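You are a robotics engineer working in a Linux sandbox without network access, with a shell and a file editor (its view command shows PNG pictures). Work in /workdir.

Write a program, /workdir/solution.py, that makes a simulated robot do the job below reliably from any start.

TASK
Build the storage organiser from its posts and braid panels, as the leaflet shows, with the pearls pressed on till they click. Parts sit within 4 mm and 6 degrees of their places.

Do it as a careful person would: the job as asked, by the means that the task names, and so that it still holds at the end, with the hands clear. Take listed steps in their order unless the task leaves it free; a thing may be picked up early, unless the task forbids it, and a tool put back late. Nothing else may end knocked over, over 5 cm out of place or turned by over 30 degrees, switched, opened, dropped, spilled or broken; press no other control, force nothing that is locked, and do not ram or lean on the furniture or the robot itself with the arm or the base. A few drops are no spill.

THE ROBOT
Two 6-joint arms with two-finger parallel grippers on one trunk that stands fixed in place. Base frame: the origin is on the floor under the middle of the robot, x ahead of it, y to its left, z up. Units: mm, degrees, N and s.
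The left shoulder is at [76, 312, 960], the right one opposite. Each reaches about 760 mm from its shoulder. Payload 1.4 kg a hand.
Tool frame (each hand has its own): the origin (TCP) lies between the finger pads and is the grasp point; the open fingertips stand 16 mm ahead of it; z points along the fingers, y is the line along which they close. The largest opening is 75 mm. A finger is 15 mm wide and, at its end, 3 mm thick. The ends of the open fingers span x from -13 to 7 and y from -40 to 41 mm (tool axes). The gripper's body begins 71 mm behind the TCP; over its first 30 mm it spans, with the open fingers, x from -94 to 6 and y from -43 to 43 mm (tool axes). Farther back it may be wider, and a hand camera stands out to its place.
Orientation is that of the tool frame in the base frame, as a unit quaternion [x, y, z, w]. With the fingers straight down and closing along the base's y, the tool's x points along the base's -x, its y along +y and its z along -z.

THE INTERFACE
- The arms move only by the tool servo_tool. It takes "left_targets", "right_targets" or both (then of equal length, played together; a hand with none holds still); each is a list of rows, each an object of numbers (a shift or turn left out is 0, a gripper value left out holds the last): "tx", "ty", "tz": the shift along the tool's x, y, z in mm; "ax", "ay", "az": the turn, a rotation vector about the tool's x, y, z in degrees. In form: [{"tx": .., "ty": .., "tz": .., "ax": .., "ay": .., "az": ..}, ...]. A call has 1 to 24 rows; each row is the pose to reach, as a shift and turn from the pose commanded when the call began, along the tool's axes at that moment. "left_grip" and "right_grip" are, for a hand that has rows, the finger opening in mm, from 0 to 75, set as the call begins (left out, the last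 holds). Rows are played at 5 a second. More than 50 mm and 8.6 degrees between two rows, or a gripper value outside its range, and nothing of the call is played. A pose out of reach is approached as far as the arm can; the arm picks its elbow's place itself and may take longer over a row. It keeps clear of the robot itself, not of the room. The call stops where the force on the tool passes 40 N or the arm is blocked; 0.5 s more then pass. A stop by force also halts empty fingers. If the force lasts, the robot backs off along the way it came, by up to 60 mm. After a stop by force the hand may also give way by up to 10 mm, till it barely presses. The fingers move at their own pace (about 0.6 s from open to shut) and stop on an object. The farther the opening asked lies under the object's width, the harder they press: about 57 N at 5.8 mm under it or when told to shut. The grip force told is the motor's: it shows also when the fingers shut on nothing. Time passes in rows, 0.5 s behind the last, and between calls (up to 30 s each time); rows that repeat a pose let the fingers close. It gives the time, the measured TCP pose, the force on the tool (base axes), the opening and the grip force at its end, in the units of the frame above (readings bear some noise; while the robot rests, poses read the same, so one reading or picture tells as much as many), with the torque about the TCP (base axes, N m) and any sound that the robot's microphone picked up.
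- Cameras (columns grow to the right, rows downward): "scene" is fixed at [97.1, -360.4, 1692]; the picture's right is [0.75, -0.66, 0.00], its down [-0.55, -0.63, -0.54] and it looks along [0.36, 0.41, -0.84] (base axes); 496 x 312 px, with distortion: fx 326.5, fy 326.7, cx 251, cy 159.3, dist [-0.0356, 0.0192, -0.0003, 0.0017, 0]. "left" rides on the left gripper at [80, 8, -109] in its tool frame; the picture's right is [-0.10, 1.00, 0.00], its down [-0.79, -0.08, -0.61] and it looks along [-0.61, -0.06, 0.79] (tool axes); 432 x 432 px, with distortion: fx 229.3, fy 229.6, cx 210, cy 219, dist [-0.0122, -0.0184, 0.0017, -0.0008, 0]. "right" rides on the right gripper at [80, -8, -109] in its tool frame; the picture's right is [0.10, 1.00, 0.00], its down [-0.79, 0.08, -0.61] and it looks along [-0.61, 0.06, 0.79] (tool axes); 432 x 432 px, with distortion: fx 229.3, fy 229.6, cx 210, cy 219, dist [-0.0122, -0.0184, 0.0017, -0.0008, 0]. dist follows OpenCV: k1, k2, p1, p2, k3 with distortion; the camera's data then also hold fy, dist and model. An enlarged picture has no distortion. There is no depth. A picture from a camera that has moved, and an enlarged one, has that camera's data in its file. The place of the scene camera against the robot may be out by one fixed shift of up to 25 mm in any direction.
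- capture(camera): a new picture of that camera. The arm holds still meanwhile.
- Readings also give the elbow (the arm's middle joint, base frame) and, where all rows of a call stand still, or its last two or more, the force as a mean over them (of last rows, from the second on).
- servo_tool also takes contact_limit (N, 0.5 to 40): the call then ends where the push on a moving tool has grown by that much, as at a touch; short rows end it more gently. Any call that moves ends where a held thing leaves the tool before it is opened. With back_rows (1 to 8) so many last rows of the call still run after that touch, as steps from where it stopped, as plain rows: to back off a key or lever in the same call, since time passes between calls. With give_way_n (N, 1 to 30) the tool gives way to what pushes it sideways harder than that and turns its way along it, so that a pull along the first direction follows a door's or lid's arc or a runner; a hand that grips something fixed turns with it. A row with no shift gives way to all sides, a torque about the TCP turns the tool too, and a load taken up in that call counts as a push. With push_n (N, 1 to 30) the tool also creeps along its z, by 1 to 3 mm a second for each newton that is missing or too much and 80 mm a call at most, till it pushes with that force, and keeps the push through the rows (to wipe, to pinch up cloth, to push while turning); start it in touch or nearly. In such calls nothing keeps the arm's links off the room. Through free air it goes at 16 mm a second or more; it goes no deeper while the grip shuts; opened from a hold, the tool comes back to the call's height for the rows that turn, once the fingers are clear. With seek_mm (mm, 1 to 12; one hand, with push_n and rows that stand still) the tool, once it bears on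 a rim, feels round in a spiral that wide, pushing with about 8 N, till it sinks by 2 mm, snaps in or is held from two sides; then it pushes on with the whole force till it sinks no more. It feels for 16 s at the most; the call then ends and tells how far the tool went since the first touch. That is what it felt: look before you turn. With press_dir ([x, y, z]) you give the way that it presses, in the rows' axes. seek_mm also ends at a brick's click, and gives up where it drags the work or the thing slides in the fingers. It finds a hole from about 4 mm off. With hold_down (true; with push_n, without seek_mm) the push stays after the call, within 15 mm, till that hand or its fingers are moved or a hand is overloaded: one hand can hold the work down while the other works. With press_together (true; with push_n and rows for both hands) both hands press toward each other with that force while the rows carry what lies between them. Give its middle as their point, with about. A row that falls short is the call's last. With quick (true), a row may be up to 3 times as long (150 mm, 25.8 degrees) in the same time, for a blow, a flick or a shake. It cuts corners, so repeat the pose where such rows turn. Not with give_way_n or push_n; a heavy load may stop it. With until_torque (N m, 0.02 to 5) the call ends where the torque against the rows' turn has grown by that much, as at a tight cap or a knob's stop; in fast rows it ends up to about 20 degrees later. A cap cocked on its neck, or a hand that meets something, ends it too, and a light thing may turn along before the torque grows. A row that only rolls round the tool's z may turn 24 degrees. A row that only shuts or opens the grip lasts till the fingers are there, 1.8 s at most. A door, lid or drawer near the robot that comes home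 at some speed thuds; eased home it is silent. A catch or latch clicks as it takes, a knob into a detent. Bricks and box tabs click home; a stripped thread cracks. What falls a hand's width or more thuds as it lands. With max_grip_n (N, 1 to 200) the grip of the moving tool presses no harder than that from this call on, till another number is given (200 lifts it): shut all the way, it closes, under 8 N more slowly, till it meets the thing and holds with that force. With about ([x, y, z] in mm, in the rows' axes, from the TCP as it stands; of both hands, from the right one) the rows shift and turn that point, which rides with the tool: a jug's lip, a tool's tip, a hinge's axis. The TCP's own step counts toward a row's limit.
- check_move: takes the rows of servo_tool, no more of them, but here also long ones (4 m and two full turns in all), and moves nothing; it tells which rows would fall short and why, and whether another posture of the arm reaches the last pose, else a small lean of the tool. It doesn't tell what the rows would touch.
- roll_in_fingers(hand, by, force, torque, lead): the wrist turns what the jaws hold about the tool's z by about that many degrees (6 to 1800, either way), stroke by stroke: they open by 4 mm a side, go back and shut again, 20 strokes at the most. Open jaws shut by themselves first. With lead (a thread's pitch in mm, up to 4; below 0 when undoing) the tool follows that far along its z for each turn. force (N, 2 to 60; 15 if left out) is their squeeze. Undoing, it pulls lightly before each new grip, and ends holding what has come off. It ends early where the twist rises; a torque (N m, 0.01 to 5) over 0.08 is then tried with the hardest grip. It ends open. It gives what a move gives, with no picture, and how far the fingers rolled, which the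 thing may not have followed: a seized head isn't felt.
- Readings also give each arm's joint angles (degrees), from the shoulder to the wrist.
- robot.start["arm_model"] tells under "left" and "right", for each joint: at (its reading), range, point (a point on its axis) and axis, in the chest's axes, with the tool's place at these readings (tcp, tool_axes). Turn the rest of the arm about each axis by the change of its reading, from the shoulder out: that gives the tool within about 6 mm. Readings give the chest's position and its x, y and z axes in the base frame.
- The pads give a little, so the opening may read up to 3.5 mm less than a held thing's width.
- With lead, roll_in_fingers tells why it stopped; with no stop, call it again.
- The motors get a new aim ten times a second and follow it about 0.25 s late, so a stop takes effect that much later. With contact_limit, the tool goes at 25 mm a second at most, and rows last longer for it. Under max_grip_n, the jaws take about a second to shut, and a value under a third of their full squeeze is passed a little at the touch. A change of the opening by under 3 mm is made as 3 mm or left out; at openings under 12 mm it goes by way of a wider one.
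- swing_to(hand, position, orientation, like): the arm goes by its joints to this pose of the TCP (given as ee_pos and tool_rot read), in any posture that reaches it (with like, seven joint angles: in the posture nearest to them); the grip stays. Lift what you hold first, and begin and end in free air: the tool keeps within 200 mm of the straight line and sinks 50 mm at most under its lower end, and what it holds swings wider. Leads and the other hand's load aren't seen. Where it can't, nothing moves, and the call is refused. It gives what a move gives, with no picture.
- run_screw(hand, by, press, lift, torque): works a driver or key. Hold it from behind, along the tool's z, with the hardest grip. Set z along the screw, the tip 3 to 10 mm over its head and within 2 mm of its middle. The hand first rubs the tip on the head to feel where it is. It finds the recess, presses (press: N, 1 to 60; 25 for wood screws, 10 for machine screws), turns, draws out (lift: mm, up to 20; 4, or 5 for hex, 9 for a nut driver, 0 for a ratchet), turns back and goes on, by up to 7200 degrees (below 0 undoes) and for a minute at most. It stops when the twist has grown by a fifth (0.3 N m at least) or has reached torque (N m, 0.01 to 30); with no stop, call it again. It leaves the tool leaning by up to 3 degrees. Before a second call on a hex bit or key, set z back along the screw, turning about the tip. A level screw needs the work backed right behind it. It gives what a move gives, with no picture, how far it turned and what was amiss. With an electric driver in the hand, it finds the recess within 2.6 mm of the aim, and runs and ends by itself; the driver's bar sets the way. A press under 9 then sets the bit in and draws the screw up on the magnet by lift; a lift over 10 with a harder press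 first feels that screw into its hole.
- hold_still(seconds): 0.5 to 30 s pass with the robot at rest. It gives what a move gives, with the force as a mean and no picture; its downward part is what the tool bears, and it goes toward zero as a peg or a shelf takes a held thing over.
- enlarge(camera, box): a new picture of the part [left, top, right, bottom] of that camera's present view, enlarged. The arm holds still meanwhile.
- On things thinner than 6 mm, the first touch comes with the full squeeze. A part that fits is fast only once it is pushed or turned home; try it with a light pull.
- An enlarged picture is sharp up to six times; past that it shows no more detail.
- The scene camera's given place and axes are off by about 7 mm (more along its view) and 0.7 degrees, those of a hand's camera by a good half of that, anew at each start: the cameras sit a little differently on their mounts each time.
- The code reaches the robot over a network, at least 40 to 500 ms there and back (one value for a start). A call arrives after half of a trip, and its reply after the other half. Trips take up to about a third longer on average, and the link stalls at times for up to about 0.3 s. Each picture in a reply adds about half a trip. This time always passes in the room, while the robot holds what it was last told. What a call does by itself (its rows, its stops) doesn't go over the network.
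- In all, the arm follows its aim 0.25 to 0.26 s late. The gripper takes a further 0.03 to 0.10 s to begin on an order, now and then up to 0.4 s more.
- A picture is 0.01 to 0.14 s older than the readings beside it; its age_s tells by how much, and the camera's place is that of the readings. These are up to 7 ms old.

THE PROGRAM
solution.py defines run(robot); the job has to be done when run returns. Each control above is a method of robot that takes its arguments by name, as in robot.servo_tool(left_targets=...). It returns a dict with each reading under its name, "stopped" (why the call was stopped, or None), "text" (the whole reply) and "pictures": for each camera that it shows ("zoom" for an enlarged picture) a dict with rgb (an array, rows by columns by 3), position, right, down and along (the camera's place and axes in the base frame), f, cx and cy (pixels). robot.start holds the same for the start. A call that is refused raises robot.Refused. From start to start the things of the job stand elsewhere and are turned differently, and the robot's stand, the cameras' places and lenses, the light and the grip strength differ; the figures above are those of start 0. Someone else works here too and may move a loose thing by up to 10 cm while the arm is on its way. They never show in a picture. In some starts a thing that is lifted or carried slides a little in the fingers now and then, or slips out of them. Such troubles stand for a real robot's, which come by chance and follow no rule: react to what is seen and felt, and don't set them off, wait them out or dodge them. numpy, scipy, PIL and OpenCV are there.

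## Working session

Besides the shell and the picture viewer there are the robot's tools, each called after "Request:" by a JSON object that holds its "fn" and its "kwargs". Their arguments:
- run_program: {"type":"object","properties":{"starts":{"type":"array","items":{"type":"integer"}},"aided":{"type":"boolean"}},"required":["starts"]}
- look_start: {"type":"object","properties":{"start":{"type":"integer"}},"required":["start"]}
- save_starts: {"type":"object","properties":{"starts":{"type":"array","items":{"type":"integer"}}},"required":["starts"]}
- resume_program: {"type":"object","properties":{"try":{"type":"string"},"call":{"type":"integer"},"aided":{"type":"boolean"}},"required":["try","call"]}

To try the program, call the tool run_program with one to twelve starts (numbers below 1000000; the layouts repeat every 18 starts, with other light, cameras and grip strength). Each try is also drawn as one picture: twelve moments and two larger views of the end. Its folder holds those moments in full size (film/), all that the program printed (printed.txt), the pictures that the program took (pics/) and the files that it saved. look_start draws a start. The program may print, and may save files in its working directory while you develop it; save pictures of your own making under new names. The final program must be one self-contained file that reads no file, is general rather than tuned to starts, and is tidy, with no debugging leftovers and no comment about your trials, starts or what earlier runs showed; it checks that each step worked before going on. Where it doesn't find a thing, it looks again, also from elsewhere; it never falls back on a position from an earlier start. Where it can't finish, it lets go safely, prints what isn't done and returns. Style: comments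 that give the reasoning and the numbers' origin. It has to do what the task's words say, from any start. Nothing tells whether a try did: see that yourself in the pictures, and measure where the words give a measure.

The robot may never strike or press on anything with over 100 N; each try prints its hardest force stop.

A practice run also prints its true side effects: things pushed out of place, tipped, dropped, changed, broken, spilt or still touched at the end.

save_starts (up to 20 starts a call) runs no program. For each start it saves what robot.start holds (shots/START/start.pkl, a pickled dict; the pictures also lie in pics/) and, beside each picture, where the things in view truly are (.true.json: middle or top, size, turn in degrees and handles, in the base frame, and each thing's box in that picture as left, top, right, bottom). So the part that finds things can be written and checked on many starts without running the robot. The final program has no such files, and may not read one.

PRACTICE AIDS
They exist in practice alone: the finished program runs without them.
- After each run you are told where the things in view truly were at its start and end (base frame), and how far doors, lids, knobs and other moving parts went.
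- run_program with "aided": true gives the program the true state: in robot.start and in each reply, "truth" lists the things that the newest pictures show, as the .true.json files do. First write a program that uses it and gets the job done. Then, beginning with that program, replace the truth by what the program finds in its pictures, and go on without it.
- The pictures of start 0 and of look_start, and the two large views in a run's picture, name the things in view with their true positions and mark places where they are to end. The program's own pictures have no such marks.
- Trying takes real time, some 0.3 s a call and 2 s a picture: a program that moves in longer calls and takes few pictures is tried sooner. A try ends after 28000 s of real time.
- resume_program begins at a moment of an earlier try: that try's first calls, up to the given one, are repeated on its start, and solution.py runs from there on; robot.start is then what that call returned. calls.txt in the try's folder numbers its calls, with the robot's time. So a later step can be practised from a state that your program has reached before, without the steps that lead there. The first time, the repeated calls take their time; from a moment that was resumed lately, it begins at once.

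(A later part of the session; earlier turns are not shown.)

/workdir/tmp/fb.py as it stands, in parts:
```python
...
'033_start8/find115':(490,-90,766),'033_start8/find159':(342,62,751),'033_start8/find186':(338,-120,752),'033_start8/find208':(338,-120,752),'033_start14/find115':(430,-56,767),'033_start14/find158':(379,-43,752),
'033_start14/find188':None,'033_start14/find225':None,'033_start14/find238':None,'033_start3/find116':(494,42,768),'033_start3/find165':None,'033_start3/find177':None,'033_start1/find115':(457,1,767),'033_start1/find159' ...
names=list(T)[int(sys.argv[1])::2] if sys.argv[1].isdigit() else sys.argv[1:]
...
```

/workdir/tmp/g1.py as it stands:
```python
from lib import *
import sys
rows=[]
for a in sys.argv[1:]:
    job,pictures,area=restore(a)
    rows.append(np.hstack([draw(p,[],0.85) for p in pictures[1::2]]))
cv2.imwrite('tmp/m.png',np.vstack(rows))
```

Request:
{"fn": "run_program", "kwargs": {"starts": [36,37,38,39,40,41,42,43,44,45,46,47]}}

```text
start 36: the program ran to its end; ended at 956 s after 478 calls; force stops 0; side effects: none; picture: runs/034_start36/film.png
truly, at the start (base frame, mm): organiser base middle [500.0, 0.0, 757.0], turned -90.0 degrees; corner post middle [550.0, 411.0, 792.0], turned 36.0 degrees; corner post middle [649.0, 318.0, 783.0], turned -103.0 degrees; dark post middle [426.0, 285.0, 788.0], turned -13.0 degrees; dark post middle [504.0, 392.0, 788.0], turned -25.0 degrees; corner post middle [331.0, 265.0, 792.0], turned 146.0 degrees; corner post middle [611.0, 387.0, 792.0], turned 40.0 degrees; braid panel middle [580.0, -210.0, 780.0], turned -90.0 degrees; braid panel middle [515.0, -335.0, 780.0], turned -90.0 degrees; braid panel middle [450.0, -210.0, 780.0], turned -90.0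 degrees; braid panel middle [385.0, -335.0, 780.0], turned -90.0 degrees; braid panel middle [450.0, -335.0, 780.0], turned -90.0 degrees; braid panel middle [515.0, -210.0, 780.0], turned -90.0 degrees; handle divider middle [580.0, -335.0, 803.0], turned -90.0 degrees; pearl finial middle [441.0, 429.0, 761.0], turned 15.0 degrees; pearl finial middle [501.0, 347.0, 761.0], turned 123.0 degrees
truly, at the end (base frame, mm): organiser base middle [369.0, 16.0, 757.0], turned -93.0 degrees; corner post middle [315.0, -82.0, 796.0], turned -91.0 degrees; corner post middle [415.0, -87.0, 796.0], turned 178.0 degrees; dark post middle [419.0, 13.0, 792.0], turned -93.0 degrees; dark post middle [319.0, 18.0, 792.0], turned -91.0 degrees; corner post middle [323.0, 118.0, 796.0], turned -2.0 degrees; corner post middle [423.0, 113.0, 796.0], turned -4.0 degrees; braid panel middle [580.0, -210.0, 780.0], turned -90.0 degrees; braid panel middle [515.0, -335.0, 780.0], turned -90.0 degrees; braid panel middle [441.0, -78.0, 780.0], turned -93.0 degrees; braid panel middle [422.0, 63.0, 796.0], turned -92.0 degrees; braid panel middle [450.0, -335.0, 780.0], turned -90.0 degrees; braid panel middle [515.0, -210.0, 780.0], turned -90.0 degrees; handle divider middle [580.0, -335.0, 803.0], turned -90.0 degrees; pearl finial middle [428.0, 404.0, 764.0], turned 175.0 degrees; pearl finial middle [399.0, 315.0, 764.0], turned 28.0 degrees
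STUCK not to be found: red panel 477 1 7

start 37: the program ran to its end; ended at 1489 s after 729 calls; force stops 0; side effects: none; picture: runs/034_start37/film.png
truly, at the start (base frame, mm): organiser base middle [500.0, 100.0, 757.0], turned -90.0 degrees; corner post middle [635.0, 345.0, 783.0], turned 62.0 degrees; corner post middle [329.0, 387.0, 792.0], turned -51.0 degrees; dark post middle [660.0, 395.0, 779.0], turned 23.0 degrees; dark post middle [369.0, 255.0, 788.0], turned -157.0 degrees; corner post middle [395.0, 417.0, 792.0], turned -24.0 degrees; corner post middle [355.0, 477.0, 792.0], turned 177.0 degrees; braid panel middle [580.0, -110.0, 780.0], turned -90.0 degrees; braid panel middle [515.0, -235.0, 780.0], turned -90.0 degrees; braid panel middle [450.0, -110.0, 780.0], turned -90.0 degrees; braid panel middle [385.0, -235.0, 780.0], turned -90.0 degrees; braid panel middle [450.0, -235.0, 780.0], turned -90.0 degrees; braid panel middle [515.0, -110.0, 780.0], turned -90.0 degrees; handle divider middle [580.0, -235.0, 803.0], turned -90.0 degrees; pearl finial middle [317.0, 319.0, 761.0], turned 75.0 degrees; pearl finial middle [458.0, 387.0, 761.0], turned -177.0 degrees
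truly, at the end (base frame, mm): organiser base middle [356.0, 70.0, 757.0], turned -89.0 degrees; corner post middle [409.0, -29.0, 796.0], turned 2.0 degrees; corner post middle [304.0, 169.0, 796.0], turned -178.0 degrees; dark post middle [306.0, 68.0, 792.0], turned 1.0 degrees; dark post middle [406.0, 71.0, 792.0], turned -178.0 degrees; corner post middle [404.0, 171.0, 796.0], turned -89.0 degrees; corner post middle [309.0, -31.0, 796.0], turned 91.0 degrees; braid panel middle [307.0, 19.0, 796.0], turned -88.0 degrees; braid panel middle [305.0, 118.0, 796.0], turned 91.0 degrees; braid panel middle [407.0, 21.0, 796.0], turned 91.0 degrees; braid panel middle [405.0, 120.0, 796.0], turned -89.0 degrees; braid panel middle [354.0, 171.0, 796.0], turned -179.0 degrees; braid panel middle [358.0, -30.0, 796.0], turned -179.0 degrees; handle divider middle [355.0, 70.0, 819.0], turned -178.0 degrees; pearl finial middle [404.0, 171.0, 846.0], turned -1.0 degrees; pearl finial middle [304.0, 169.0, 846.0], turned -118.0 degrees
done; setbacks 2 729 448

start 38: the program ran to its end; ended at 1341 s after 671 calls; force stops 0; side effects: none; picture: runs/034_start38/film.png
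truly, at the start (base frame, mm): organiser base middle [550.0, 0.0, 757.0], turned -90.0 degrees; corner post middle [495.0, 336.0, 792.0], turned -43.0 degrees; corner post middle [598.0, 406.0, 792.0], turned -11.0 degrees; dark post middle [489.0, 159.0, 788.0], turned -137.0 degrees; dark post middle [392.0, 205.0, 788.0], turned -178.0 degrees; corner post middle [474.0, 235.0, 792.0], turned -45.0 degrees; corner post middle [353.0, 165.0, 792.0], turned -109.0 degrees; braid panel middle [630.0, -210.0, 780.0], turned -90.0 degrees; braid panel middle [565.0, -335.0, 780.0], turned -90.0 degrees; braid panel middle [500.0, -210.0, 780.0], turned -90.0 degrees; braid panel middle [435.0, -335.0, 780.0], turned -90.0 degrees; braid panel middle [500.0, -335.0, 780.0], turned -90.0 degrees; braid panel middle [565.0, -210.0, 780.0], turned -90.0 degrees; handle divider middle [630.0, -335.0, 803.0], turned -90.0 degrees; pearl finial middle [358.0, 303.0, 761.0], turned -14.0 degrees; pearl finial middle [400.0, 289.0, 761.0], turned 8.0 degrees
truly, at the end (base frame, mm): organiser base middle [408.0, -6.0, 757.0], turned -96.0 degrees; corner post middle [347.0, -100.0, 796.0], turned -96.0 degrees; corner post middle [468.0, 88.0, 796.0], turned -99.0 degrees; dark post middle [358.0, 0.0, 792.0], turned 84.0 degrees; dark post middle [457.0, -11.0, 792.0], turned 173.0 degrees; corner post middle [369.0, 99.0, 796.0], turned -97.0 degrees; corner post middle [445.0, -111.0, 796.0], turned -96.0 degrees; braid panel middle [482.0, -64.0, 775.0], turned -97.0 degrees; braid panel middle [364.0, 49.0, 796.0], turned -97.0 degrees; braid panel middle [451.0, -62.0, 796.0], turned -97.0 degrees; braid panel middle [462.0, 38.0, 796.0], turned -97.0 degrees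; braid panel middle [500.0, -335.0, 780.0], turned -90.0 degrees; braid panel middle [565.0, -210.0, 780.0], turned -90.0 degrees; handle divider middle [630.0, -335.0, 803.0], turned -90.0 degrees; pearl finial middle [431.0, 196.0, 764.0], turned 42.0 degrees; pearl finial middle [447.0, 300.0, 764.0], turned 104.0 degrees
STUCK not to be found: red panel 670 3 9

start 39: the program ran to its end; ended at 1703 s after 853 calls; force stops 0; side effects: none; picture: runs/034_start39/film.png
truly, at the start (base frame, mm): organiser base middle [550.0, 100.0, 757.0], turned -90.0 degrees; corner post middle [699.0, 406.0, 783.0], turned -164.0 degrees; corner post middle [542.0, 481.0, 792.0], turned 158.0 degrees; dark post middle [378.0, 310.0, 788.0], turned -105.0 degrees; dark post middle [454.0, 321.0, 788.0], turned -81.0 degrees; corner post middle [405.0, 503.0, 792.0], turned -71.0 degrees; corner post middle [505.0, 359.0, 792.0], turned 12.0 degrees; braid panel middle [630.0, -110.0, 780.0], turned -90.0 degrees; braid panel middle [565.0, -235.0, 780.0], turned -90.0 degrees; braid panel middle [500.0, -110.0, 780.0], turned -90.0 degrees; braid panel middle [435.0, -235.0, 780.0], turned -90.0 degrees; braid panel middle [500.0, -235.0, 780.0], turned -90.0 degrees; braid panel middle [565.0, -110.0, 780.0], turned -90.0 degrees; handle divider middle [630.0, -235.0, 803.0], turned -90.0 degrees; pearl finial middle [412.0, 456.0, 761.0], turned 152.0 degrees; pearl finial middle [465.0, 485.0, 761.0], turned -100.0 degrees
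truly, at the end (base frame, mm): organiser base middle [419.0, 75.0, 757.0], turned -89.0 degrees; corner post middle [471.0, -24.0, 796.0], turned -178.0 degrees; corner post middle [468.0, 176.0, 796.0], turned 91.0 degrees; dark post middle [469.0, 76.0, 792.0], turned -180.0 degrees; dark post middle [369.0, 74.0, 792.0], turned -89.0 degrees; corner post middle [368.0, 174.0, 796.0], turned -89.0 degrees; corner post middle [371.0, -26.0, 796.0], turned 1.0 degrees; braid panel middle [370.0, 24.0, 796.0], turned -90.0 degrees; braid panel middle [369.0, 123.0, 796.0], turned -89.0 degrees; braid panel middle [469.0, 125.0, 796.0], turned -89.0 degrees; braid panel middle [470.0, 26.0, 796.0], turned -89.0 degrees; braid panel middle [419.0, 176.0, 796.0], turned -179.0 degrees; braid panel middle [421.0, -25.0, 796.0], turned -179.0 degrees; handle divider middle [396.0, -111.0, 792.0], turned 30.0 degrees; pearl finial middle [380.0, 488.0, 764.0], turned 85.0 degrees; pearl finial middle [458.0, 604.0, 752.0], turned 72.0 degrees
STUCK the right arm did not get there: stopped in row 4 (right hand): the held thing left the tool; the commanded pose is now the measured one 843 7 12

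start 40: the program ran to its end; ended at 1166 s after 574 calls; force stops 0; side effects: none; picture: runs/034_start40/film.png
truly, at the start (base frame, mm): organiser base middle [500.0, 100.0, 757.0], turned -90.0 degrees; corner post middle [386.0, 199.0, 792.0], turned 54.0 degrees; corner post middle [371.0, 458.0, 792.0], turned 79.0 degrees; dark post middle [367.0, 503.0, 788.0], turned -141.0 degrees; dark post middle [698.0, 459.0, 751.0], turned 113.0 degrees; corner post middle [672.0, 388.0, 751.0], turned -140.0 degrees; corner post middle [482.0, 487.0, 792.0], turned 49.0 degrees; braid panel middle [580.0, -110.0, 780.0], turned -90.0 degrees; braid panel middle [515.0, -235.0, 780.0], turned -90.0 degrees; braid panel middle [450.0, -110.0, 780.0], turned -90.0 degrees; braid panel middle [385.0, -235.0, 780.0], turned -90.0 degrees; braid panel middle [450.0, -235.0, 780.0], turned -90.0 degrees; braid panel middle [515.0, -110.0, 780.0], turned -90.0 degrees; handle divider middle [580.0, -235.0, 803.0], turned -90.0 degrees; pearl finial middle [302.0, 329.0, 761.0], turned -178.0 degrees; pearl finial middle [399.0, 267.0, 761.0], turned -122.0 degrees
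truly, at the end (base frame, mm): organiser base middle [365.0, 80.0, 757.0], turned -88.0 degrees; corner post middle [412.0, 181.0, 796.0], turned -88.0 degrees; corner post middle [318.0, -21.0, 796.0], turned -89.0 degrees; dark post middle [415.0, 82.0, 792.0], turned 92.0 degrees; corner post middle [418.0, -18.0, 796.0], turned 0.0 degrees; braid panel middle [580.0, -110.0, 780.0], turned -90.0 degrees; braid panel middle [515.0, -235.0, 780.0], turned -90.0 degrees; braid panel middle [450.0, -110.0, 780.0], turned -90.0 degrees; braid panel middle [436.0, 95.0, 780.0], turned -86.0 degrees; braid panel middle [450.0, -235.0, 780.0], turned -90.0 degrees; braid panel middle [515.0, -110.0, 780.0], turned -90.0 degrees; handle divider middle [580.0, -235.0, 803.0], turned -90.0 degrees; pearl finial middle [396.0, 371.0, 764.0], turned 117.0 degrees; pearl finial middle [354.0, 486.0, 764.0], turned 31.0 degrees; pearl finial middle [444.0, 501.0, 764.0], turned 33.0 degrees; pearl finial middle [398.0, 283.0, 764.0], turned 119.0 degrees
STUCK not to be found: red panel 573 2 6

start 41: the program ran to its end; ended at 1398 s after 686 calls; force stops 0; side effects: none; picture: runs/034_start41/film.png
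truly, at the start (base frame, mm): organiser base middle [501.0, 96.0, 757.0], turned -91.0 degrees; corner post middle [504.0, 480.0, 792.0], turned -71.0 degrees; corner post middle [452.0, 491.0, 792.0], turned 157.0 degrees; dark post middle [374.0, 196.0, 788.0], turned -47.0 degrees; dark post middle [397.0, 322.0, 788.0], turned -132.0 degrees; corner post middle [355.0, 461.0, 792.0], turned -41.0 degrees; corner post middle [330.0, 199.0, 792.0], turned -152.0 degrees; braid panel middle [579.0, -115.0, 780.0], turned -91.0 degrees; braid panel middle [512.0, -239.0, 780.0], turned -91.0 degrees; braid panel middle [449.0, -114.0, 780.0], turned -91.0 degrees; braid panel middle [382.0, -238.0, 780.0], turned -91.0 degrees; braid panel middle [447.0, -239.0, 780.0], turned -91.0 degrees; braid panel middle [514.0, -114.0, 780.0], turned -91.0 degrees; handle divider middle [577.0, -240.0, 803.0], turned -91.0 degrees; pearl finial middle [566.0, 490.0, 761.0], turned -86.0 degrees; pearl finial middle [657.0, 480.0, 752.0], turned 146.0 degrees
truly, at the end (base frame, mm): organiser base middle [362.0, 68.0, 757.0], turned -88.0 degrees; corner post middle [414.0, -31.0, 796.0], turned -88.0 degrees; corner post middle [409.0, 169.0, 796.0], turned 92.0 degrees; dark post middle [312.0, 66.0, 792.0], turned -88.0 degrees; dark post middle [412.0, 69.0, 792.0], turned -178.0 degrees; corner post middle [309.0, 166.0, 796.0], turned -178.0 degrees; corner post middle [315.0, -34.0, 796.0], turned -178.0 degrees; braid panel middle [313.0, 16.0, 796.0], turned -88.0 degrees; braid panel middle [311.0, 115.0, 796.0], turned -89.0 degrees; braid panel middle [414.0, 19.0, 796.0], turned -88.0 degrees; braid panel middle [409.0, 118.0, 796.0], turned -88.0 degrees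; braid panel middle [359.0, 168.0, 796.0], turned -178.0 degrees; braid panel middle [364.0, -33.0, 796.0], turned -178.0 degrees; handle divider middle [361.0, 67.0, 819.0], turned -178.0 degrees; pearl finial middle [414.0, -31.0, 846.0], turned -61.0 degrees; pearl finial middle [315.0, -34.0, 846.0], turned 146.0 degrees
done; setbacks 1 686 240

start 42: the program ran to its end; ended at 1664 s after 863 calls; force stops 0; side effects: none; picture: runs/034_start42/film.png
truly, at the start (base frame, mm): organiser base middle [550.0, 50.0, 757.0], turned -90.0 degrees; corner post middle [468.0, 302.0, 792.0], turned 130.0 degrees; corner post middle [379.0, 415.0, 792.0], turned -33.0 degrees; dark post middle [490.0, 206.0, 788.0], turned 12.0 degrees; dark post middle [590.0, 443.0, 788.0], turned -85.0 degrees; corner post middle [679.0, 304.0, 783.0], turned 10.0 degrees; corner post middle [360.0, 262.0, 792.0], turned 86.0 degrees; braid panel middle [630.0, -160.0, 780.0], turned -90.0 degrees; braid panel middle [565.0, -285.0, 780.0], turned -90.0 degrees; braid panel middle [500.0, -160.0, 780.0], turned -90.0 degrees; braid panel middle [435.0, -285.0, 780.0], turned -90.0 degrees; braid panel middle [500.0, -285.0, 780.0], turned -90.0 degrees; braid panel middle [565.0, -160.0, 780.0], turned -90.0 degrees; handle divider middle [630.0, -285.0, 803.0], turned -90.0 degrees; pearl finial middle [349.0, 182.0, 761.0], turned -17.0 degrees; pearl finial middle [426.0, 317.0, 761.0], turned 95.0 degrees
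truly, at the end (base frame, mm): organiser base middle [416.0, 41.0, 757.0], turned -92.0 degrees; corner post middle [469.0, 139.0, 796.0], turned 89.0 degrees; corner post middle [363.0, -58.0, 796.0], turned -91.0 degrees; dark post middle [466.0, 40.0, 792.0], turned -1.0 degrees; dark post middle [366.0, 42.0, 792.0], turned -92.0 degrees; corner post middle [463.0, -61.0, 796.0], turned -3.0 degrees; corner post middle [369.0, 142.0, 796.0], turned 88.0 degrees; braid panel middle [364.0, -7.0, 796.0], turned -91.0 degrees; braid panel middle [367.0, 92.0, 796.0], turned -92.0 degrees; braid panel middle [464.0, -10.0, 796.0], turned -92.0 degrees; braid panel middle [467.0, 89.0, 796.0], turned -93.0 degrees; braid panel middle [418.0, 140.0, 796.0], turned 178.0 degrees; braid panel middle [412.0, -59.0, 796.0], turned -1.0 degrees; handle divider middle [415.0, 41.0, 819.0], turned 179.0 degrees; pearl finial middle [363.0, -58.0, 846.0], turned -66.0 degrees; pearl finial middle [369.0, 142.0, 846.0], turned 64.0 degrees
done; setbacks 5 863 547

start 43: the program ran to its end; ended at 1956 s after 911 calls; force stops 0; side effects: none; picture: runs/034_start43/film.png
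truly, at the start (base frame, mm): organiser base middle [400.0, -50.0, 757.0], turned -90.0 degrees; corner post middle [340.0, 109.0, 792.0], turned 13.0 degrees; corner post middle [573.0, 341.0, 751.0], turned 111.0 degrees; dark post middle [318.0, 178.0, 788.0], turned 119.0 degrees; dark post middle [411.0, 338.0, 788.0], turned -4.0 degrees; corner post middle [565.0, 239.0, 783.0], turned 129.0 degrees; corner post middle [246.0, 226.0, 792.0], turned -122.0 degrees; braid panel middle [480.0, -260.0, 780.0], turned -90.0 degrees; braid panel middle [415.0, -385.0, 780.0], turned -90.0 degrees; braid panel middle [350.0, -260.0, 780.0], turned -90.0 degrees; braid panel middle [285.0, -385.0, 780.0], turned -90.0 degrees; braid panel middle [350.0, -385.0, 780.0], turned -90.0 degrees; braid panel middle [415.0, -260.0, 780.0], turned -90.0 degrees; handle divider middle [480.0, -385.0, 803.0], turned -90.0 degrees; pearl finial middle [514.0, 191.0, 761.0], turned -7.0 degrees; pearl finial middle [277.0, 306.0, 761.0], turned -117.0 degrees
truly, at the end (base frame, mm): organiser base middle [400.0, -50.0, 757.0], turned -90.0 degrees; corner post middle [351.0, 50.0, 796.0], turned 0.0 degrees; corner post middle [450.0, -150.0, 796.0], turned 90.0 degrees; dark post middle [451.0, -50.0, 792.0], turned 91.0 degrees; dark post middle [350.0, -50.0, 792.0], turned -1.0 degrees; corner post middle [451.0, 50.0, 796.0], turned 90.0 degrees; corner post middle [350.0, -150.0, 796.0], turned -90.0 degrees; braid panel middle [350.0, -99.0, 796.0], turned -90.0 degrees; braid panel middle [351.0, 0.0, 796.0], turned -90.0 degrees; braid panel middle [450.0, -101.0, 796.0], turned -89.0 degrees; braid panel middle [451.0, -1.0, 796.0], turned 91.0 degrees;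 braid panel middle [400.0, 50.0, 796.0], turned 0.0 degrees; braid panel middle [401.0, -151.0, 796.0], turned 180.0 degrees; handle divider middle [400.0, -51.0, 819.0], turned 0.0 degrees; pearl finial middle [351.0, 50.0, 846.0], turned 100.0 degrees; pearl finial middle [350.0, -150.0, 846.0], turned 30.0 degrees
STUCK no grasp takes the next part on 908 5 16

start 44: the program ran to its end; ended at 1534 s after 774 calls; force stops 0; side effects: none; picture: runs/034_start44/film.png
truly, at the start (base frame, mm): organiser base middle [500.0, 50.0, 757.0], turned -90.0 degrees; corner post middle [451.0, 444.0, 792.0], turned -8.0 degrees; corner post middle [400.0, 387.0, 792.0], turned 95.0 degrees; dark post middle [531.0, 416.0, 788.0], turned -155.0 degrees; dark post middle [409.0, 244.0, 788.0], turned 170.0 degrees; corner post middle [597.0, 453.0, 792.0], turned 90.0 degrees; corner post middle [326.0, 151.0, 792.0], turned -96.0 degrees; braid panel middle [580.0, -160.0, 780.0], turned -90.0 degrees; braid panel middle [515.0, -285.0, 780.0], turned -90.0 degrees; braid panel middle [450.0, -160.0, 780.0], turned -90.0 degrees; braid panel middle [385.0, -285.0, 780.0], turned -90.0 degrees; braid panel middle [450.0, -285.0, 780.0], turned -90.0 degrees; braid panel middle [515.0, -160.0, 780.0], turned -90.0 degrees; handle divider middle [580.0, -285.0, 803.0], turned -90.0 degrees; pearl finial middle [396.0, 105.0, 761.0], turned -52.0 degrees; pearl finial middle [342.0, 336.0, 761.0], turned 119.0 degrees
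truly, at the end (base frame, mm): organiser base middle [363.0, 25.0, 757.0], turned -89.0 degrees; corner post middle [314.0, -76.0, 796.0], turned -179.0 degrees; corner post middle [312.0, 124.0, 796.0], turned 1.0 degrees; dark post middle [313.0, 24.0, 792.0], turned -179.0 degrees; dark post middle [413.0, 26.0, 792.0], turned 1.0 degrees; corner post middle [414.0, -75.0, 796.0], turned 89.0 degrees; corner post middle [411.0, 126.0, 796.0], turned -89.0 degrees; braid panel middle [313.0, -25.0, 796.0], turned -89.0 degrees; braid panel middle [313.0, 73.0, 796.0], turned -90.0 degrees; braid panel middle [413.0, -24.0, 796.0], turned -89.0 degrees; braid panel middle [413.0, 76.0, 796.0], turned -89.0 degrees; braid panel middle [362.0, 125.0, 796.0], turned -179.0 degrees; braid panel middle [364.0, -75.0, 796.0], turned -179.0 degrees; handle divider middle [362.0, 25.0, 819.0], turned -178.0 degrees; pearl finial middle [312.0, 124.0, 846.0], turned 60.0 degrees; pearl finial middle [314.0, -76.0, 846.0], turned -27.0 degrees
done; setbacks 3 774 358

start 45: the program ran to its end; ended at 1392 s after 744 calls; force stops 0; side effects: none; picture: runs/034_start45/film.png
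truly, at the start (base frame, mm): organiser base middle [449.0, -53.0, 757.0], turned -91.0 degrees; corner post middle [407.0, 230.0, 792.0], turned -47.0 degrees; corner post middle [369.0, 288.0, 792.0], turned -105.0 degrees; dark post middle [429.0, 339.0, 788.0], turned -56.0 degrees; dark post middle [603.0, 248.0, 779.0], turned -151.0 degrees; corner post middle [274.0, 203.0, 792.0], turned 161.0 degrees; corner post middle [406.0, 149.0, 792.0], turned 6.0 degrees; braid panel middle [525.0, -265.0, 780.0], turned -91.0 degrees; braid panel middle [458.0, -388.0, 780.0], turned -91.0 degrees; braid panel middle [395.0, -262.0, 780.0], turned -91.0 degrees; braid panel middle [328.0, -386.0, 780.0], turned -91.0 degrees; braid panel middle [393.0, -387.0, 780.0], turned -91.0 degrees; braid panel middle [460.0, -263.0, 780.0], turned -91.0 degrees; handle divider middle [523.0, -390.0, 803.0], turned -91.0 degrees; pearl finial middle [294.0, 72.0, 761.0], turned 9.0 degrees; pearl finial middle [280.0, 313.0, 761.0], turned -134.0 degrees
truly, at the end (base frame, mm): organiser base middle [372.0, -26.0, 757.0], turned -93.0 degrees; corner post middle [317.0, -123.0, 796.0], turned 177.0 degrees; corner post middle [327.0, 77.0, 796.0], turned 87.0 degrees; dark post middle [422.0, -29.0, 792.0], turned -93.0 degrees; dark post middle [322.0, -23.0, 792.0], turned 177.0 degrees; corner post middle [416.0, -129.0, 796.0], turned 177.0 degrees; corner post middle [427.0, 71.0, 796.0], turned -3.0 degrees; braid panel middle [319.0, -72.0, 796.0], turned -93.0 degrees; braid panel middle [324.0, 26.0, 796.0], turned 87.0 degrees; braid panel middle [419.0, -79.0, 796.0], turned -93.0 degrees; braid panel middle [424.0, 20.0, 796.0], turned 87.0 degrees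; braid panel middle [377.0, 73.0, 796.0], turned 177.0 degrees; braid panel middle [366.0, -127.0, 796.0], turned 177.0 degrees; handle divider middle [371.0, -27.0, 819.0], turned -3.0 degrees; pearl finial middle [327.0, 77.0, 846.0], turned -3.0 degrees; pearl finial middle [427.0, 71.0, 846.0], turned -64.0 degrees
done; setbacks 2 744 300

start 46: the program ran to its end; ended at 1306 s after 633 calls; force stops 0; side effects: none; picture: runs/034_start46/film.png
truly, at the start (base frame, mm): organiser base middle [450.0, -50.0, 757.0], turned -90.0 degrees; corner post middle [360.0, 225.0, 792.0], turned 103.0 degrees; corner post middle [584.0, 263.0, 783.0], turned 73.0 degrees; dark post middle [508.0, 334.0, 788.0], turned 102.0 degrees; dark post middle [323.0, 326.0, 788.0], turned 103.0 degrees; corner post middle [417.0, 359.0, 792.0], turned -85.0 degrees; corner post middle [262.0, 218.0, 792.0], turned 28.0 degrees; braid panel middle [530.0, -260.0, 780.0], turned -90.0 degrees; braid panel middle [465.0, -385.0, 780.0], turned -90.0 degrees; braid panel middle [400.0, -260.0, 780.0], turned -90.0 degrees; braid panel middle [335.0, -385.0, 780.0], turned -90.0 degrees; braid panel middle [400.0, -385.0, 780.0], turned -90.0 degrees; braid panel middle [465.0, -260.0, 780.0], turned -90.0 degrees; handle divider middle [530.0, -385.0, 803.0], turned -90.0 degrees; pearl finial middle [309.0, -1.0, 761.0], turned -131.0 degrees; pearl finial middle [262.0, 159.0, 761.0], turned -165.0 degrees
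truly, at the end (base frame, mm): organiser base middle [364.0, -17.0, 757.0], turned -90.0 degrees; corner post middle [315.0, 83.0, 796.0], turned 0.0 degrees; corner post middle [414.0, 83.0, 796.0], turned -1.0 degrees; dark post middle [314.0, -17.0, 792.0], turned 90.0 degrees; dark post middle [414.0, -18.0, 792.0], turned -90.0 degrees; corner post middle [313.0, -117.0, 796.0], turned 180.0 degrees; corner post middle [413.0, -118.0, 796.0], turned 0.0 degrees; braid panel middle [313.0, -68.0, 796.0], turned -91.0 degrees; braid panel middle [314.0, 33.0, 796.0], turned 89.0 degrees; braid panel middle [413.0, -68.0, 796.0], turned -91.0 degrees; braid panel middle [413.0, 33.0, 796.0], turned 90.0 degrees; braid panel middle [471.0, -186.0, 780.0], turned -49.0 degrees; braid panel middle [465.0, -260.0, 780.0], turned -90.0 degrees; handle divider middle [530.0, -385.0, 803.0], turned -90.0 degrees; pearl finial middle [310.0, -226.0, 764.0], turned 150.0 degrees; pearl finial middle [510.0, 356.0, 764.0], turned 23.0 degrees
STUCK not to be found: green panel 632 3 10

start 47: the program ran to its end; ended at 1281 s after 619 calls; force stops 0; side effects: none; picture: runs/034_start47/film.png
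truly, at the start (base frame, mm): organiser base middle [500.0, 100.0, 757.0], turned -90.0 degrees; corner post middle [339.0, 322.0, 792.0], turned -47.0 degrees; corner post middle [340.0, 270.0, 792.0], turned -177.0 degrees; dark post middle [382.0, 228.0, 788.0], turned -64.0 degrees; dark post middle [655.0, 399.0, 779.0], turned 112.0 degrees; corner post middle [328.0, 388.0, 792.0], turned 82.0 degrees; corner post middle [580.0, 457.0, 792.0], turned 19.0 degrees; braid panel middle [580.0, -110.0, 780.0], turned -90.0 degrees; braid panel middle [515.0, -235.0, 780.0], turned -90.0 degrees; braid panel middle [450.0, -110.0, 780.0], turned -90.0 degrees; braid panel middle [385.0, -235.0, 780.0], turned -90.0 degrees; braid panel middle [450.0, -235.0, 780.0], turned -90.0 degrees; braid panel middle [515.0, -110.0, 780.0], turned -90.0 degrees; handle divider middle [580.0, -235.0, 803.0], turned -90.0 degrees; pearl finial middle [339.0, 227.0, 761.0], turned 144.0 degrees; pearl finial middle [406.0, 285.0, 761.0], turned 47.0 degrees
truly, at the end (base frame, mm): organiser base middle [365.0, 77.0, 757.0], turned -90.0 degrees; corner post middle [315.0, 177.0, 796.0], turned -180.0 degrees; corner post middle [315.0, -23.0, 796.0], turned 0.0 degrees; dark post middle [315.0, 77.0, 792.0], turned -90.0 degrees; dark post middle [415.0, 77.0, 792.0], turned 90.0 degrees; corner post middle [414.0, 177.0, 796.0], turned -90.0 degrees; corner post middle [415.0, -23.0, 796.0], turned 0.0 degrees; braid panel middle [315.0, 26.0, 796.0], turned -90.0 degrees; braid panel middle [315.0, 126.0, 796.0], turned -90.0 degrees; braid panel middle [415.0, 26.0, 796.0], turned -90.0 degrees; braid panel middle [415.0, 128.0, 796.0], turned -90.0 degrees; braid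 panel middle [407.0, -63.0, 780.0], turned -141.0 degrees; braid panel middle [515.0, -110.0, 780.0], turned -90.0 degrees; handle divider middle [580.0, -235.0, 803.0], turned -90.0 degrees; pearl finial middle [378.0, 486.0, 764.0], turned 122.0 degrees; pearl finial middle [393.0, 282.0, 764.0], turned 123.0 degrees
STUCK not to be found: green panel 618 1 10
```

```bash
cd /workdir; for s in 36 37 38 39 40 41 42 43 44 45 46 47; do echo "== $s"; grep -E "INJECT|TROUBLE|LOST|STUCK|  ! |gone|rethink|found \[\(|hand_over" runs/034_start$s/log.txt | grep -v "snap\|injected\|^   90 found" | cut -c1-135; done
```

```text
== 36
   INJECT 361 red panel [447.  -74.2 893.2]
  ! 362 servo_tool ['heard: thud']
   364 LOST red panel [423.8 -37.7 969.2]
STUCK not to be found: red panel
== 37
   INJECT 373 red panel [451.5 -59.  842.5]
   376 LOST red panel [434.  -18.5 929.6]
   390 found [('red panel', [479.0, -49.0, 764.0], 91)] []
   390 PLAN red panel [479. -49. 764.] 91 right hand_over cost 205 tilt 5 skew 8 [430.   0.] 62.0
   401 TROUBLE the fingers did not get the red panel
   415 PLAN red panel [481. -39. 761.] 90 left hand_over cost 164 tilt 22 skew 8 [360. -50.] 62.0
== 38
   242 TROUBLE something holds the left hand back
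   256 gone light post [352.6 166.5 791.4]
   256 found [('light post', [399.0, 174.0, 759.0], 90)] []
   446 TROUBLE the red panel does not go into its grooves
   462 rethink 0 insert_panel
   INJECT 553 red panel [484.5 -69.5 876.5]
  ! 554 servo_tool ['heard: thud']
   556 LOST red panel [433.4 -52.6 922.2]
STUCK not to be found: red panel
== 39
  ! 301 servo_tool ['stopped in row 4 (left hand): the held thing left the tool; the commanded pose is now the measured one']
   301 TROUBLE the left arm did not get there: stopped in row 4 (left hand): the held thing left the tool; the commanded pose is now th
   302 LOST pearl [491.4 500.3 791.2]
   328 gone pearl [432.7 370.7 763.8]
   328 found [('pearl', [431.0, 370.0, 764.0], 0)] ['pearl']
   378 found [('pearl', [516.0, 93.0, 764.0], 0)] []
   428 found [('pearl', [664.0, -207.0, 761.0], 89)] []
   446 TROUBLE the pearl is not where it was
   INJECT 473 red panel [482.9  93.1 868.8]
   476 LOST red panel [470.2 122.2 913.3]
   488 found [('red panel', [542.0, 79.0, 754.0], 89)] []
   488 PLAN red panel [542.  79. 754.] 89 left hand_over cost 169 tilt 10 skew 0 [430.   0.] 62.0
  ! 683 servo_tool ['stopped in row 21 (right hand): the held thing left the tool; the commanded pose is now the measured one']
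   685 TROUBLE the divider slipped from the fingers
   686 LOST divider [ 634.5 -221.3  862.7]
   701 gone pearl [ 664.3 -206.6  760.7]
   701 found [('divider', [631.0, -239.0, 803.0], 1)] ['pearl']
   701 found [('pearl', [471.0, -7.0, 777.0], 89)] []
   751 gone pearl [386.2 280.1 764.6]
   751 found [('pearl', [386.0, 278.0, 766.0], 0)] ['pearl']
   800 found [('pearl', [553.0, -152.0, 768.0], 90)] []
   805 TROUBLE the pearl is not where it was
   820 gone pearl [ 553.4 -151.8  767.8]
   820 found [('pearl', [659.0, -264.0, 752.0], 89)] []
   824 TROUBLE the pearl is not where it was
  ! 843 servo_tool ['stopped in row 4 (right hand): the held thing left the tool; the commanded pose is now the measured one']
   843 TROUBLE the right arm did not get there: stopped in row 4 (right hand): the held thing left the tool; the commanded pose is now 
STUCK the right arm did not get there: stopped in row 4 (right hand): the held thing left the tool; the commanded pose is now the measu
== 40
   354 TROUBLE the way is out of the left arm's reach
   INJECT 457 red panel [432.  101.3 866.3]
   460 LOST red panel [418.6 126.  912.8]
STUCK not to be found: red panel
== 41
   INJECT 344 red panel [ 448.5 -103.7  868.9]
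  ! 345 servo_tool ['heard: thud']
   347 LOST red panel [440.6 -42.5 915.4]
   361 found [('red panel', [451.0, -111.0, 787.0], 10)] []
== 42
  ! 457 servo_tool ['stopped in row 19 (right hand): the held thing left the tool; the commanded pose is now the measured one']
   INJECT 522 green panel [ 554.5 -150.4  807.3]
   525 LOST green panel [ 539.1 -142.2  861.9]
   538 found [('green panel', [562.0, -158.0, 766.0], 90)] []
   538 PLAN green panel [ 562. -158.  766.] 90 right hand_over cost 160 tilt 24 skew 0 [430.   0.] 62.0
   597 TROUBLE the fingers did not get the divider
  ! 618 servo_tool ['stopped in row 21 (right hand): the held thing left the tool; the commanded pose is now the measured one']
   620 TROUBLE the divider slipped from the fingers
   621 LOST divider [ 640.8 -284.6  870.9]
   646 found [('divider', [597.0, -277.0, 779.0], 73)] []
   651 TROUBLE the divider is not where it was
   667 gone divider [ 597.2 -276.6  778.7]
   667 found [('divider', [642.0, -257.0, 766.0], 89)] []
   667 PLAN divider [ 642. -257.  766.] 89 right hand_over cost 128 tilt 45 skew 0 [360.  50.] 10
   670 TROUBLE the divider is not where it was
   683 PLAN divider [ 644. -257.  768.] 90 right hand_over cost 143 tilt 54 skew 0 [360.   0.] 10
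   702 rethink 90.0 hand_over
== 43
   103 found [('red panel', [291.0, -385.0, 781.0], 1)] []
  ! 297 servo_tool ['stopped in row 3 (left hand): the held thing left the tool; the commanded pose is now the measured one']
   297 TROUBLE the left arm did not get there: stopped in row 3 (left hand): the held thing left the tool; the commanded pose is now th
   315 gone pearl [523.6 193.5 760.1]
   315 found [('pearl', [678.0, 267.0, 751.0], 88)] []
  ! 323 servo_tool ['stopped in row 1 (left hand): the held thing left the tool; the commanded pose is now the measured one']
   323 TROUBLE the left arm did not get there: stopped in row 1 (left hand): the held thing left the tool; the commanded pose is now th
   324 LOST pearl [366.6 228.  828.9]
   338 found [('pearl', [350.0, 229.0, 761.0], 87)] []
   INJECT 564 green panel [ 408.5 -228.4  845.9]
   567 LOST green panel [ 408.  -206.1  903.6]
   580 found [('green panel', [364.0, -216.0, 767.0], 89)] []
   580 PLAN green panel [ 364. -216.  767.] 89 right hand_over cost 170 tilt 18 skew 0 [430. -50.] 62.0
   618 TROUBLE the green panel sticks in its grooves
   635 rethink 90.0 hand_over
  ! 806 servo_tool ['stopped in row 4 (left hand): the held thing left the tool; the commanded pose is now the measured one']
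   806 TROUBLE the left arm did not get there: stopped in row 4 (left hand): the held thing left the tool; the commanded pose is now th
   807 LOST pearl [435.7 359.5 797.7]
   821 found [('pearl', [444.0, 352.0, 764.0], 0)] []
STUCK no grasp takes the next part on
== 44
  ! 238 servo_tool ['heard: thud', 'stopped in row 8 (left hand): the held thing left the tool; the commanded pose is now the measured 
   238 TROUBLE the left arm did not get there: stopped in row 8 (left hand): the held thing left the tool; the commanded pose is now th
   239 LOST dark post [431.2 159.3 928.4]
   253 found [('dark post', [388.0, 207.0, 758.0], 90)] []
   INJECT 509 green panel [370.9 -88.7 888. ]
   512 LOST green panel [366.2 -79.5 941.1]
   525 found [('green panel', [313.0, -152.0, 752.0], 89)] []
   525 PLAN green panel [ 313. -152.  752.] 89 left hand_over cost 194 tilt 17 skew 0 [360.   0.] 62.0
   567 TROUBLE the green panel sticks in its grooves
   582 rethink 90.0 hand_over
== 45
   INJECT 452 green panel [ 453.6 -275.2  839.6]
   455 LOST green panel [ 460.9 -193.6  909.8]
   467 found [('green panel', [391.0, -237.0, 768.0], 90)] []
   467 PLAN green panel [ 391. -237.  768.] 90 right hand_over cost 169 tilt 18 skew 0 [430. -50.] 62.0
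   504 TROUBLE the green panel sticks in its grooves
   520 rethink 97.0 hand_over
== 46
  ! 265 servo_tool ['stopped in row 1 (left hand): the held thing left the tool; the commanded pose is now the measured one']
   265 TROUBLE the left arm did not get there: stopped in row 1 (left hand): the held thing left the tool; the commanded pose is now th
   266 LOST light post [265.2 218.3 863.9]
   281 found [('light post', [275.0, 215.0, 792.0], 0)] []
   311 TROUBLE the pearl is not where it was
   326 gone pearl [357.5 140.4 758.4]
   326 found [('pearl', [404.0, 170.0, 761.0], 88)] []
   INJECT 516 green panel [ 473.4 -186.9  870.8]
  ! 517 servo_tool ['heard: thud']
   519 LOST green panel [461.7 -95.  930.8]
   596 gone pearl [358.8 172.9 763.8]
   596 found [('pearl', [361.0, 173.0, 765.0], 0)] ['green panel']
STUCK not to be found: green panel
== 47
   INJECT 467 green panel [415.9 -62.5 889.9]
  ! 468 servo_tool ['heard: thud']
   470 LOST green panel [422.2   3.8 940. ]
   497 found [('green panel', [409.0, -55.0, 773.0], 2)] []
   521 found [('green panel', [406.0, -59.0, 780.0], 2)] []
   557 found [('green panel', [406.0, -60.0, 780.0], 0)] []
   582 gone pearl [402.2 286.2 763.8]
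   582 found [('pearl', [394.0, 284.0, 765.0], 0)] ['green panel']
   606 gone pearl [402.5 403.4 763.8]
   606 found [('pearl', [393.0, 401.0, 765.0], 0)] ['green panel']
STUCK not to be found: green panel
```

```bash
cd /workdir && cp -r src tmp/src_run034; for s in 36 38 40 46 47; do ls runs/034_start$s/find*.pkl | sed 's/.*find//;s/.pkl//' | sort -n | tr '\n' ' '; echo; done; python3 - <<'E'
s=open('/workdir/tmp/fb.py').read()
s=s.replace("'033_start1/find186':(322,49,752)}","'033_start1/find186':(322,49,752),'034_start36/find377':(441,-78,780),'034_start38/find569':(482,-64,775),'034_start40/find473':(436,95,780),'034_start46/find532':(471,-186,780),'034_start47/find483':(407,-63,780)}")
open('/workdir/tmp/fb.py','w').write(s)
E
```

```text
378 391 403 415 427 441 453 465 477 
256 571 584 596 608 620 634 646 658 670 
475 488 500 512 524 537 549 561 573 
281 326 531 544 556 569 581 596 608 620 632 
484 497 509 521 533 545 557 569 582 594 606 618 
```

```bash
cd /workdir && sed -i "s/find377/find378/;s/find569'/find571'/;s/find473/find475/;s/find532/find531/;s/47\/find483/47\/find484/" tmp/fb.py; timeout 500 python3 tmp/fb.py 034_start36/find378 034_start38/find571 034_start40/find475 034_start46/find531 034_start47/find484 | cut -c1-170 & timeout 100 python3 tmp/g1.py 034_start36/find378.pkl 034_start38/find571.pkl 034_start40/find475.pkl 034_start46/find531.pkl; wait
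```

```text
34_start36/find378   red p  9s want in [] out [] true [(0.68, 0.34)] false [(0.27, 0.06), (0.25, 0.05)]
34_start38/find571   red p  3s want in [] out [] true [(0.37, 0.0)] false [(0.42, 0.0)]
34_start40/find475   red p  3s want in [] out [] true [] false [(0.43, 0.16), (0.43, 0.16)]
34_start46/find531   green 10s want in [] out [] true [(0.73, 0.32)] false [(0.43, 0.35), (0.38, 0.22)]
34_start47/find484   green  6s want in [] out [] true [(0.35, 0.13)] false [(0.37, 0.26), (0.35, 0.0)]
```

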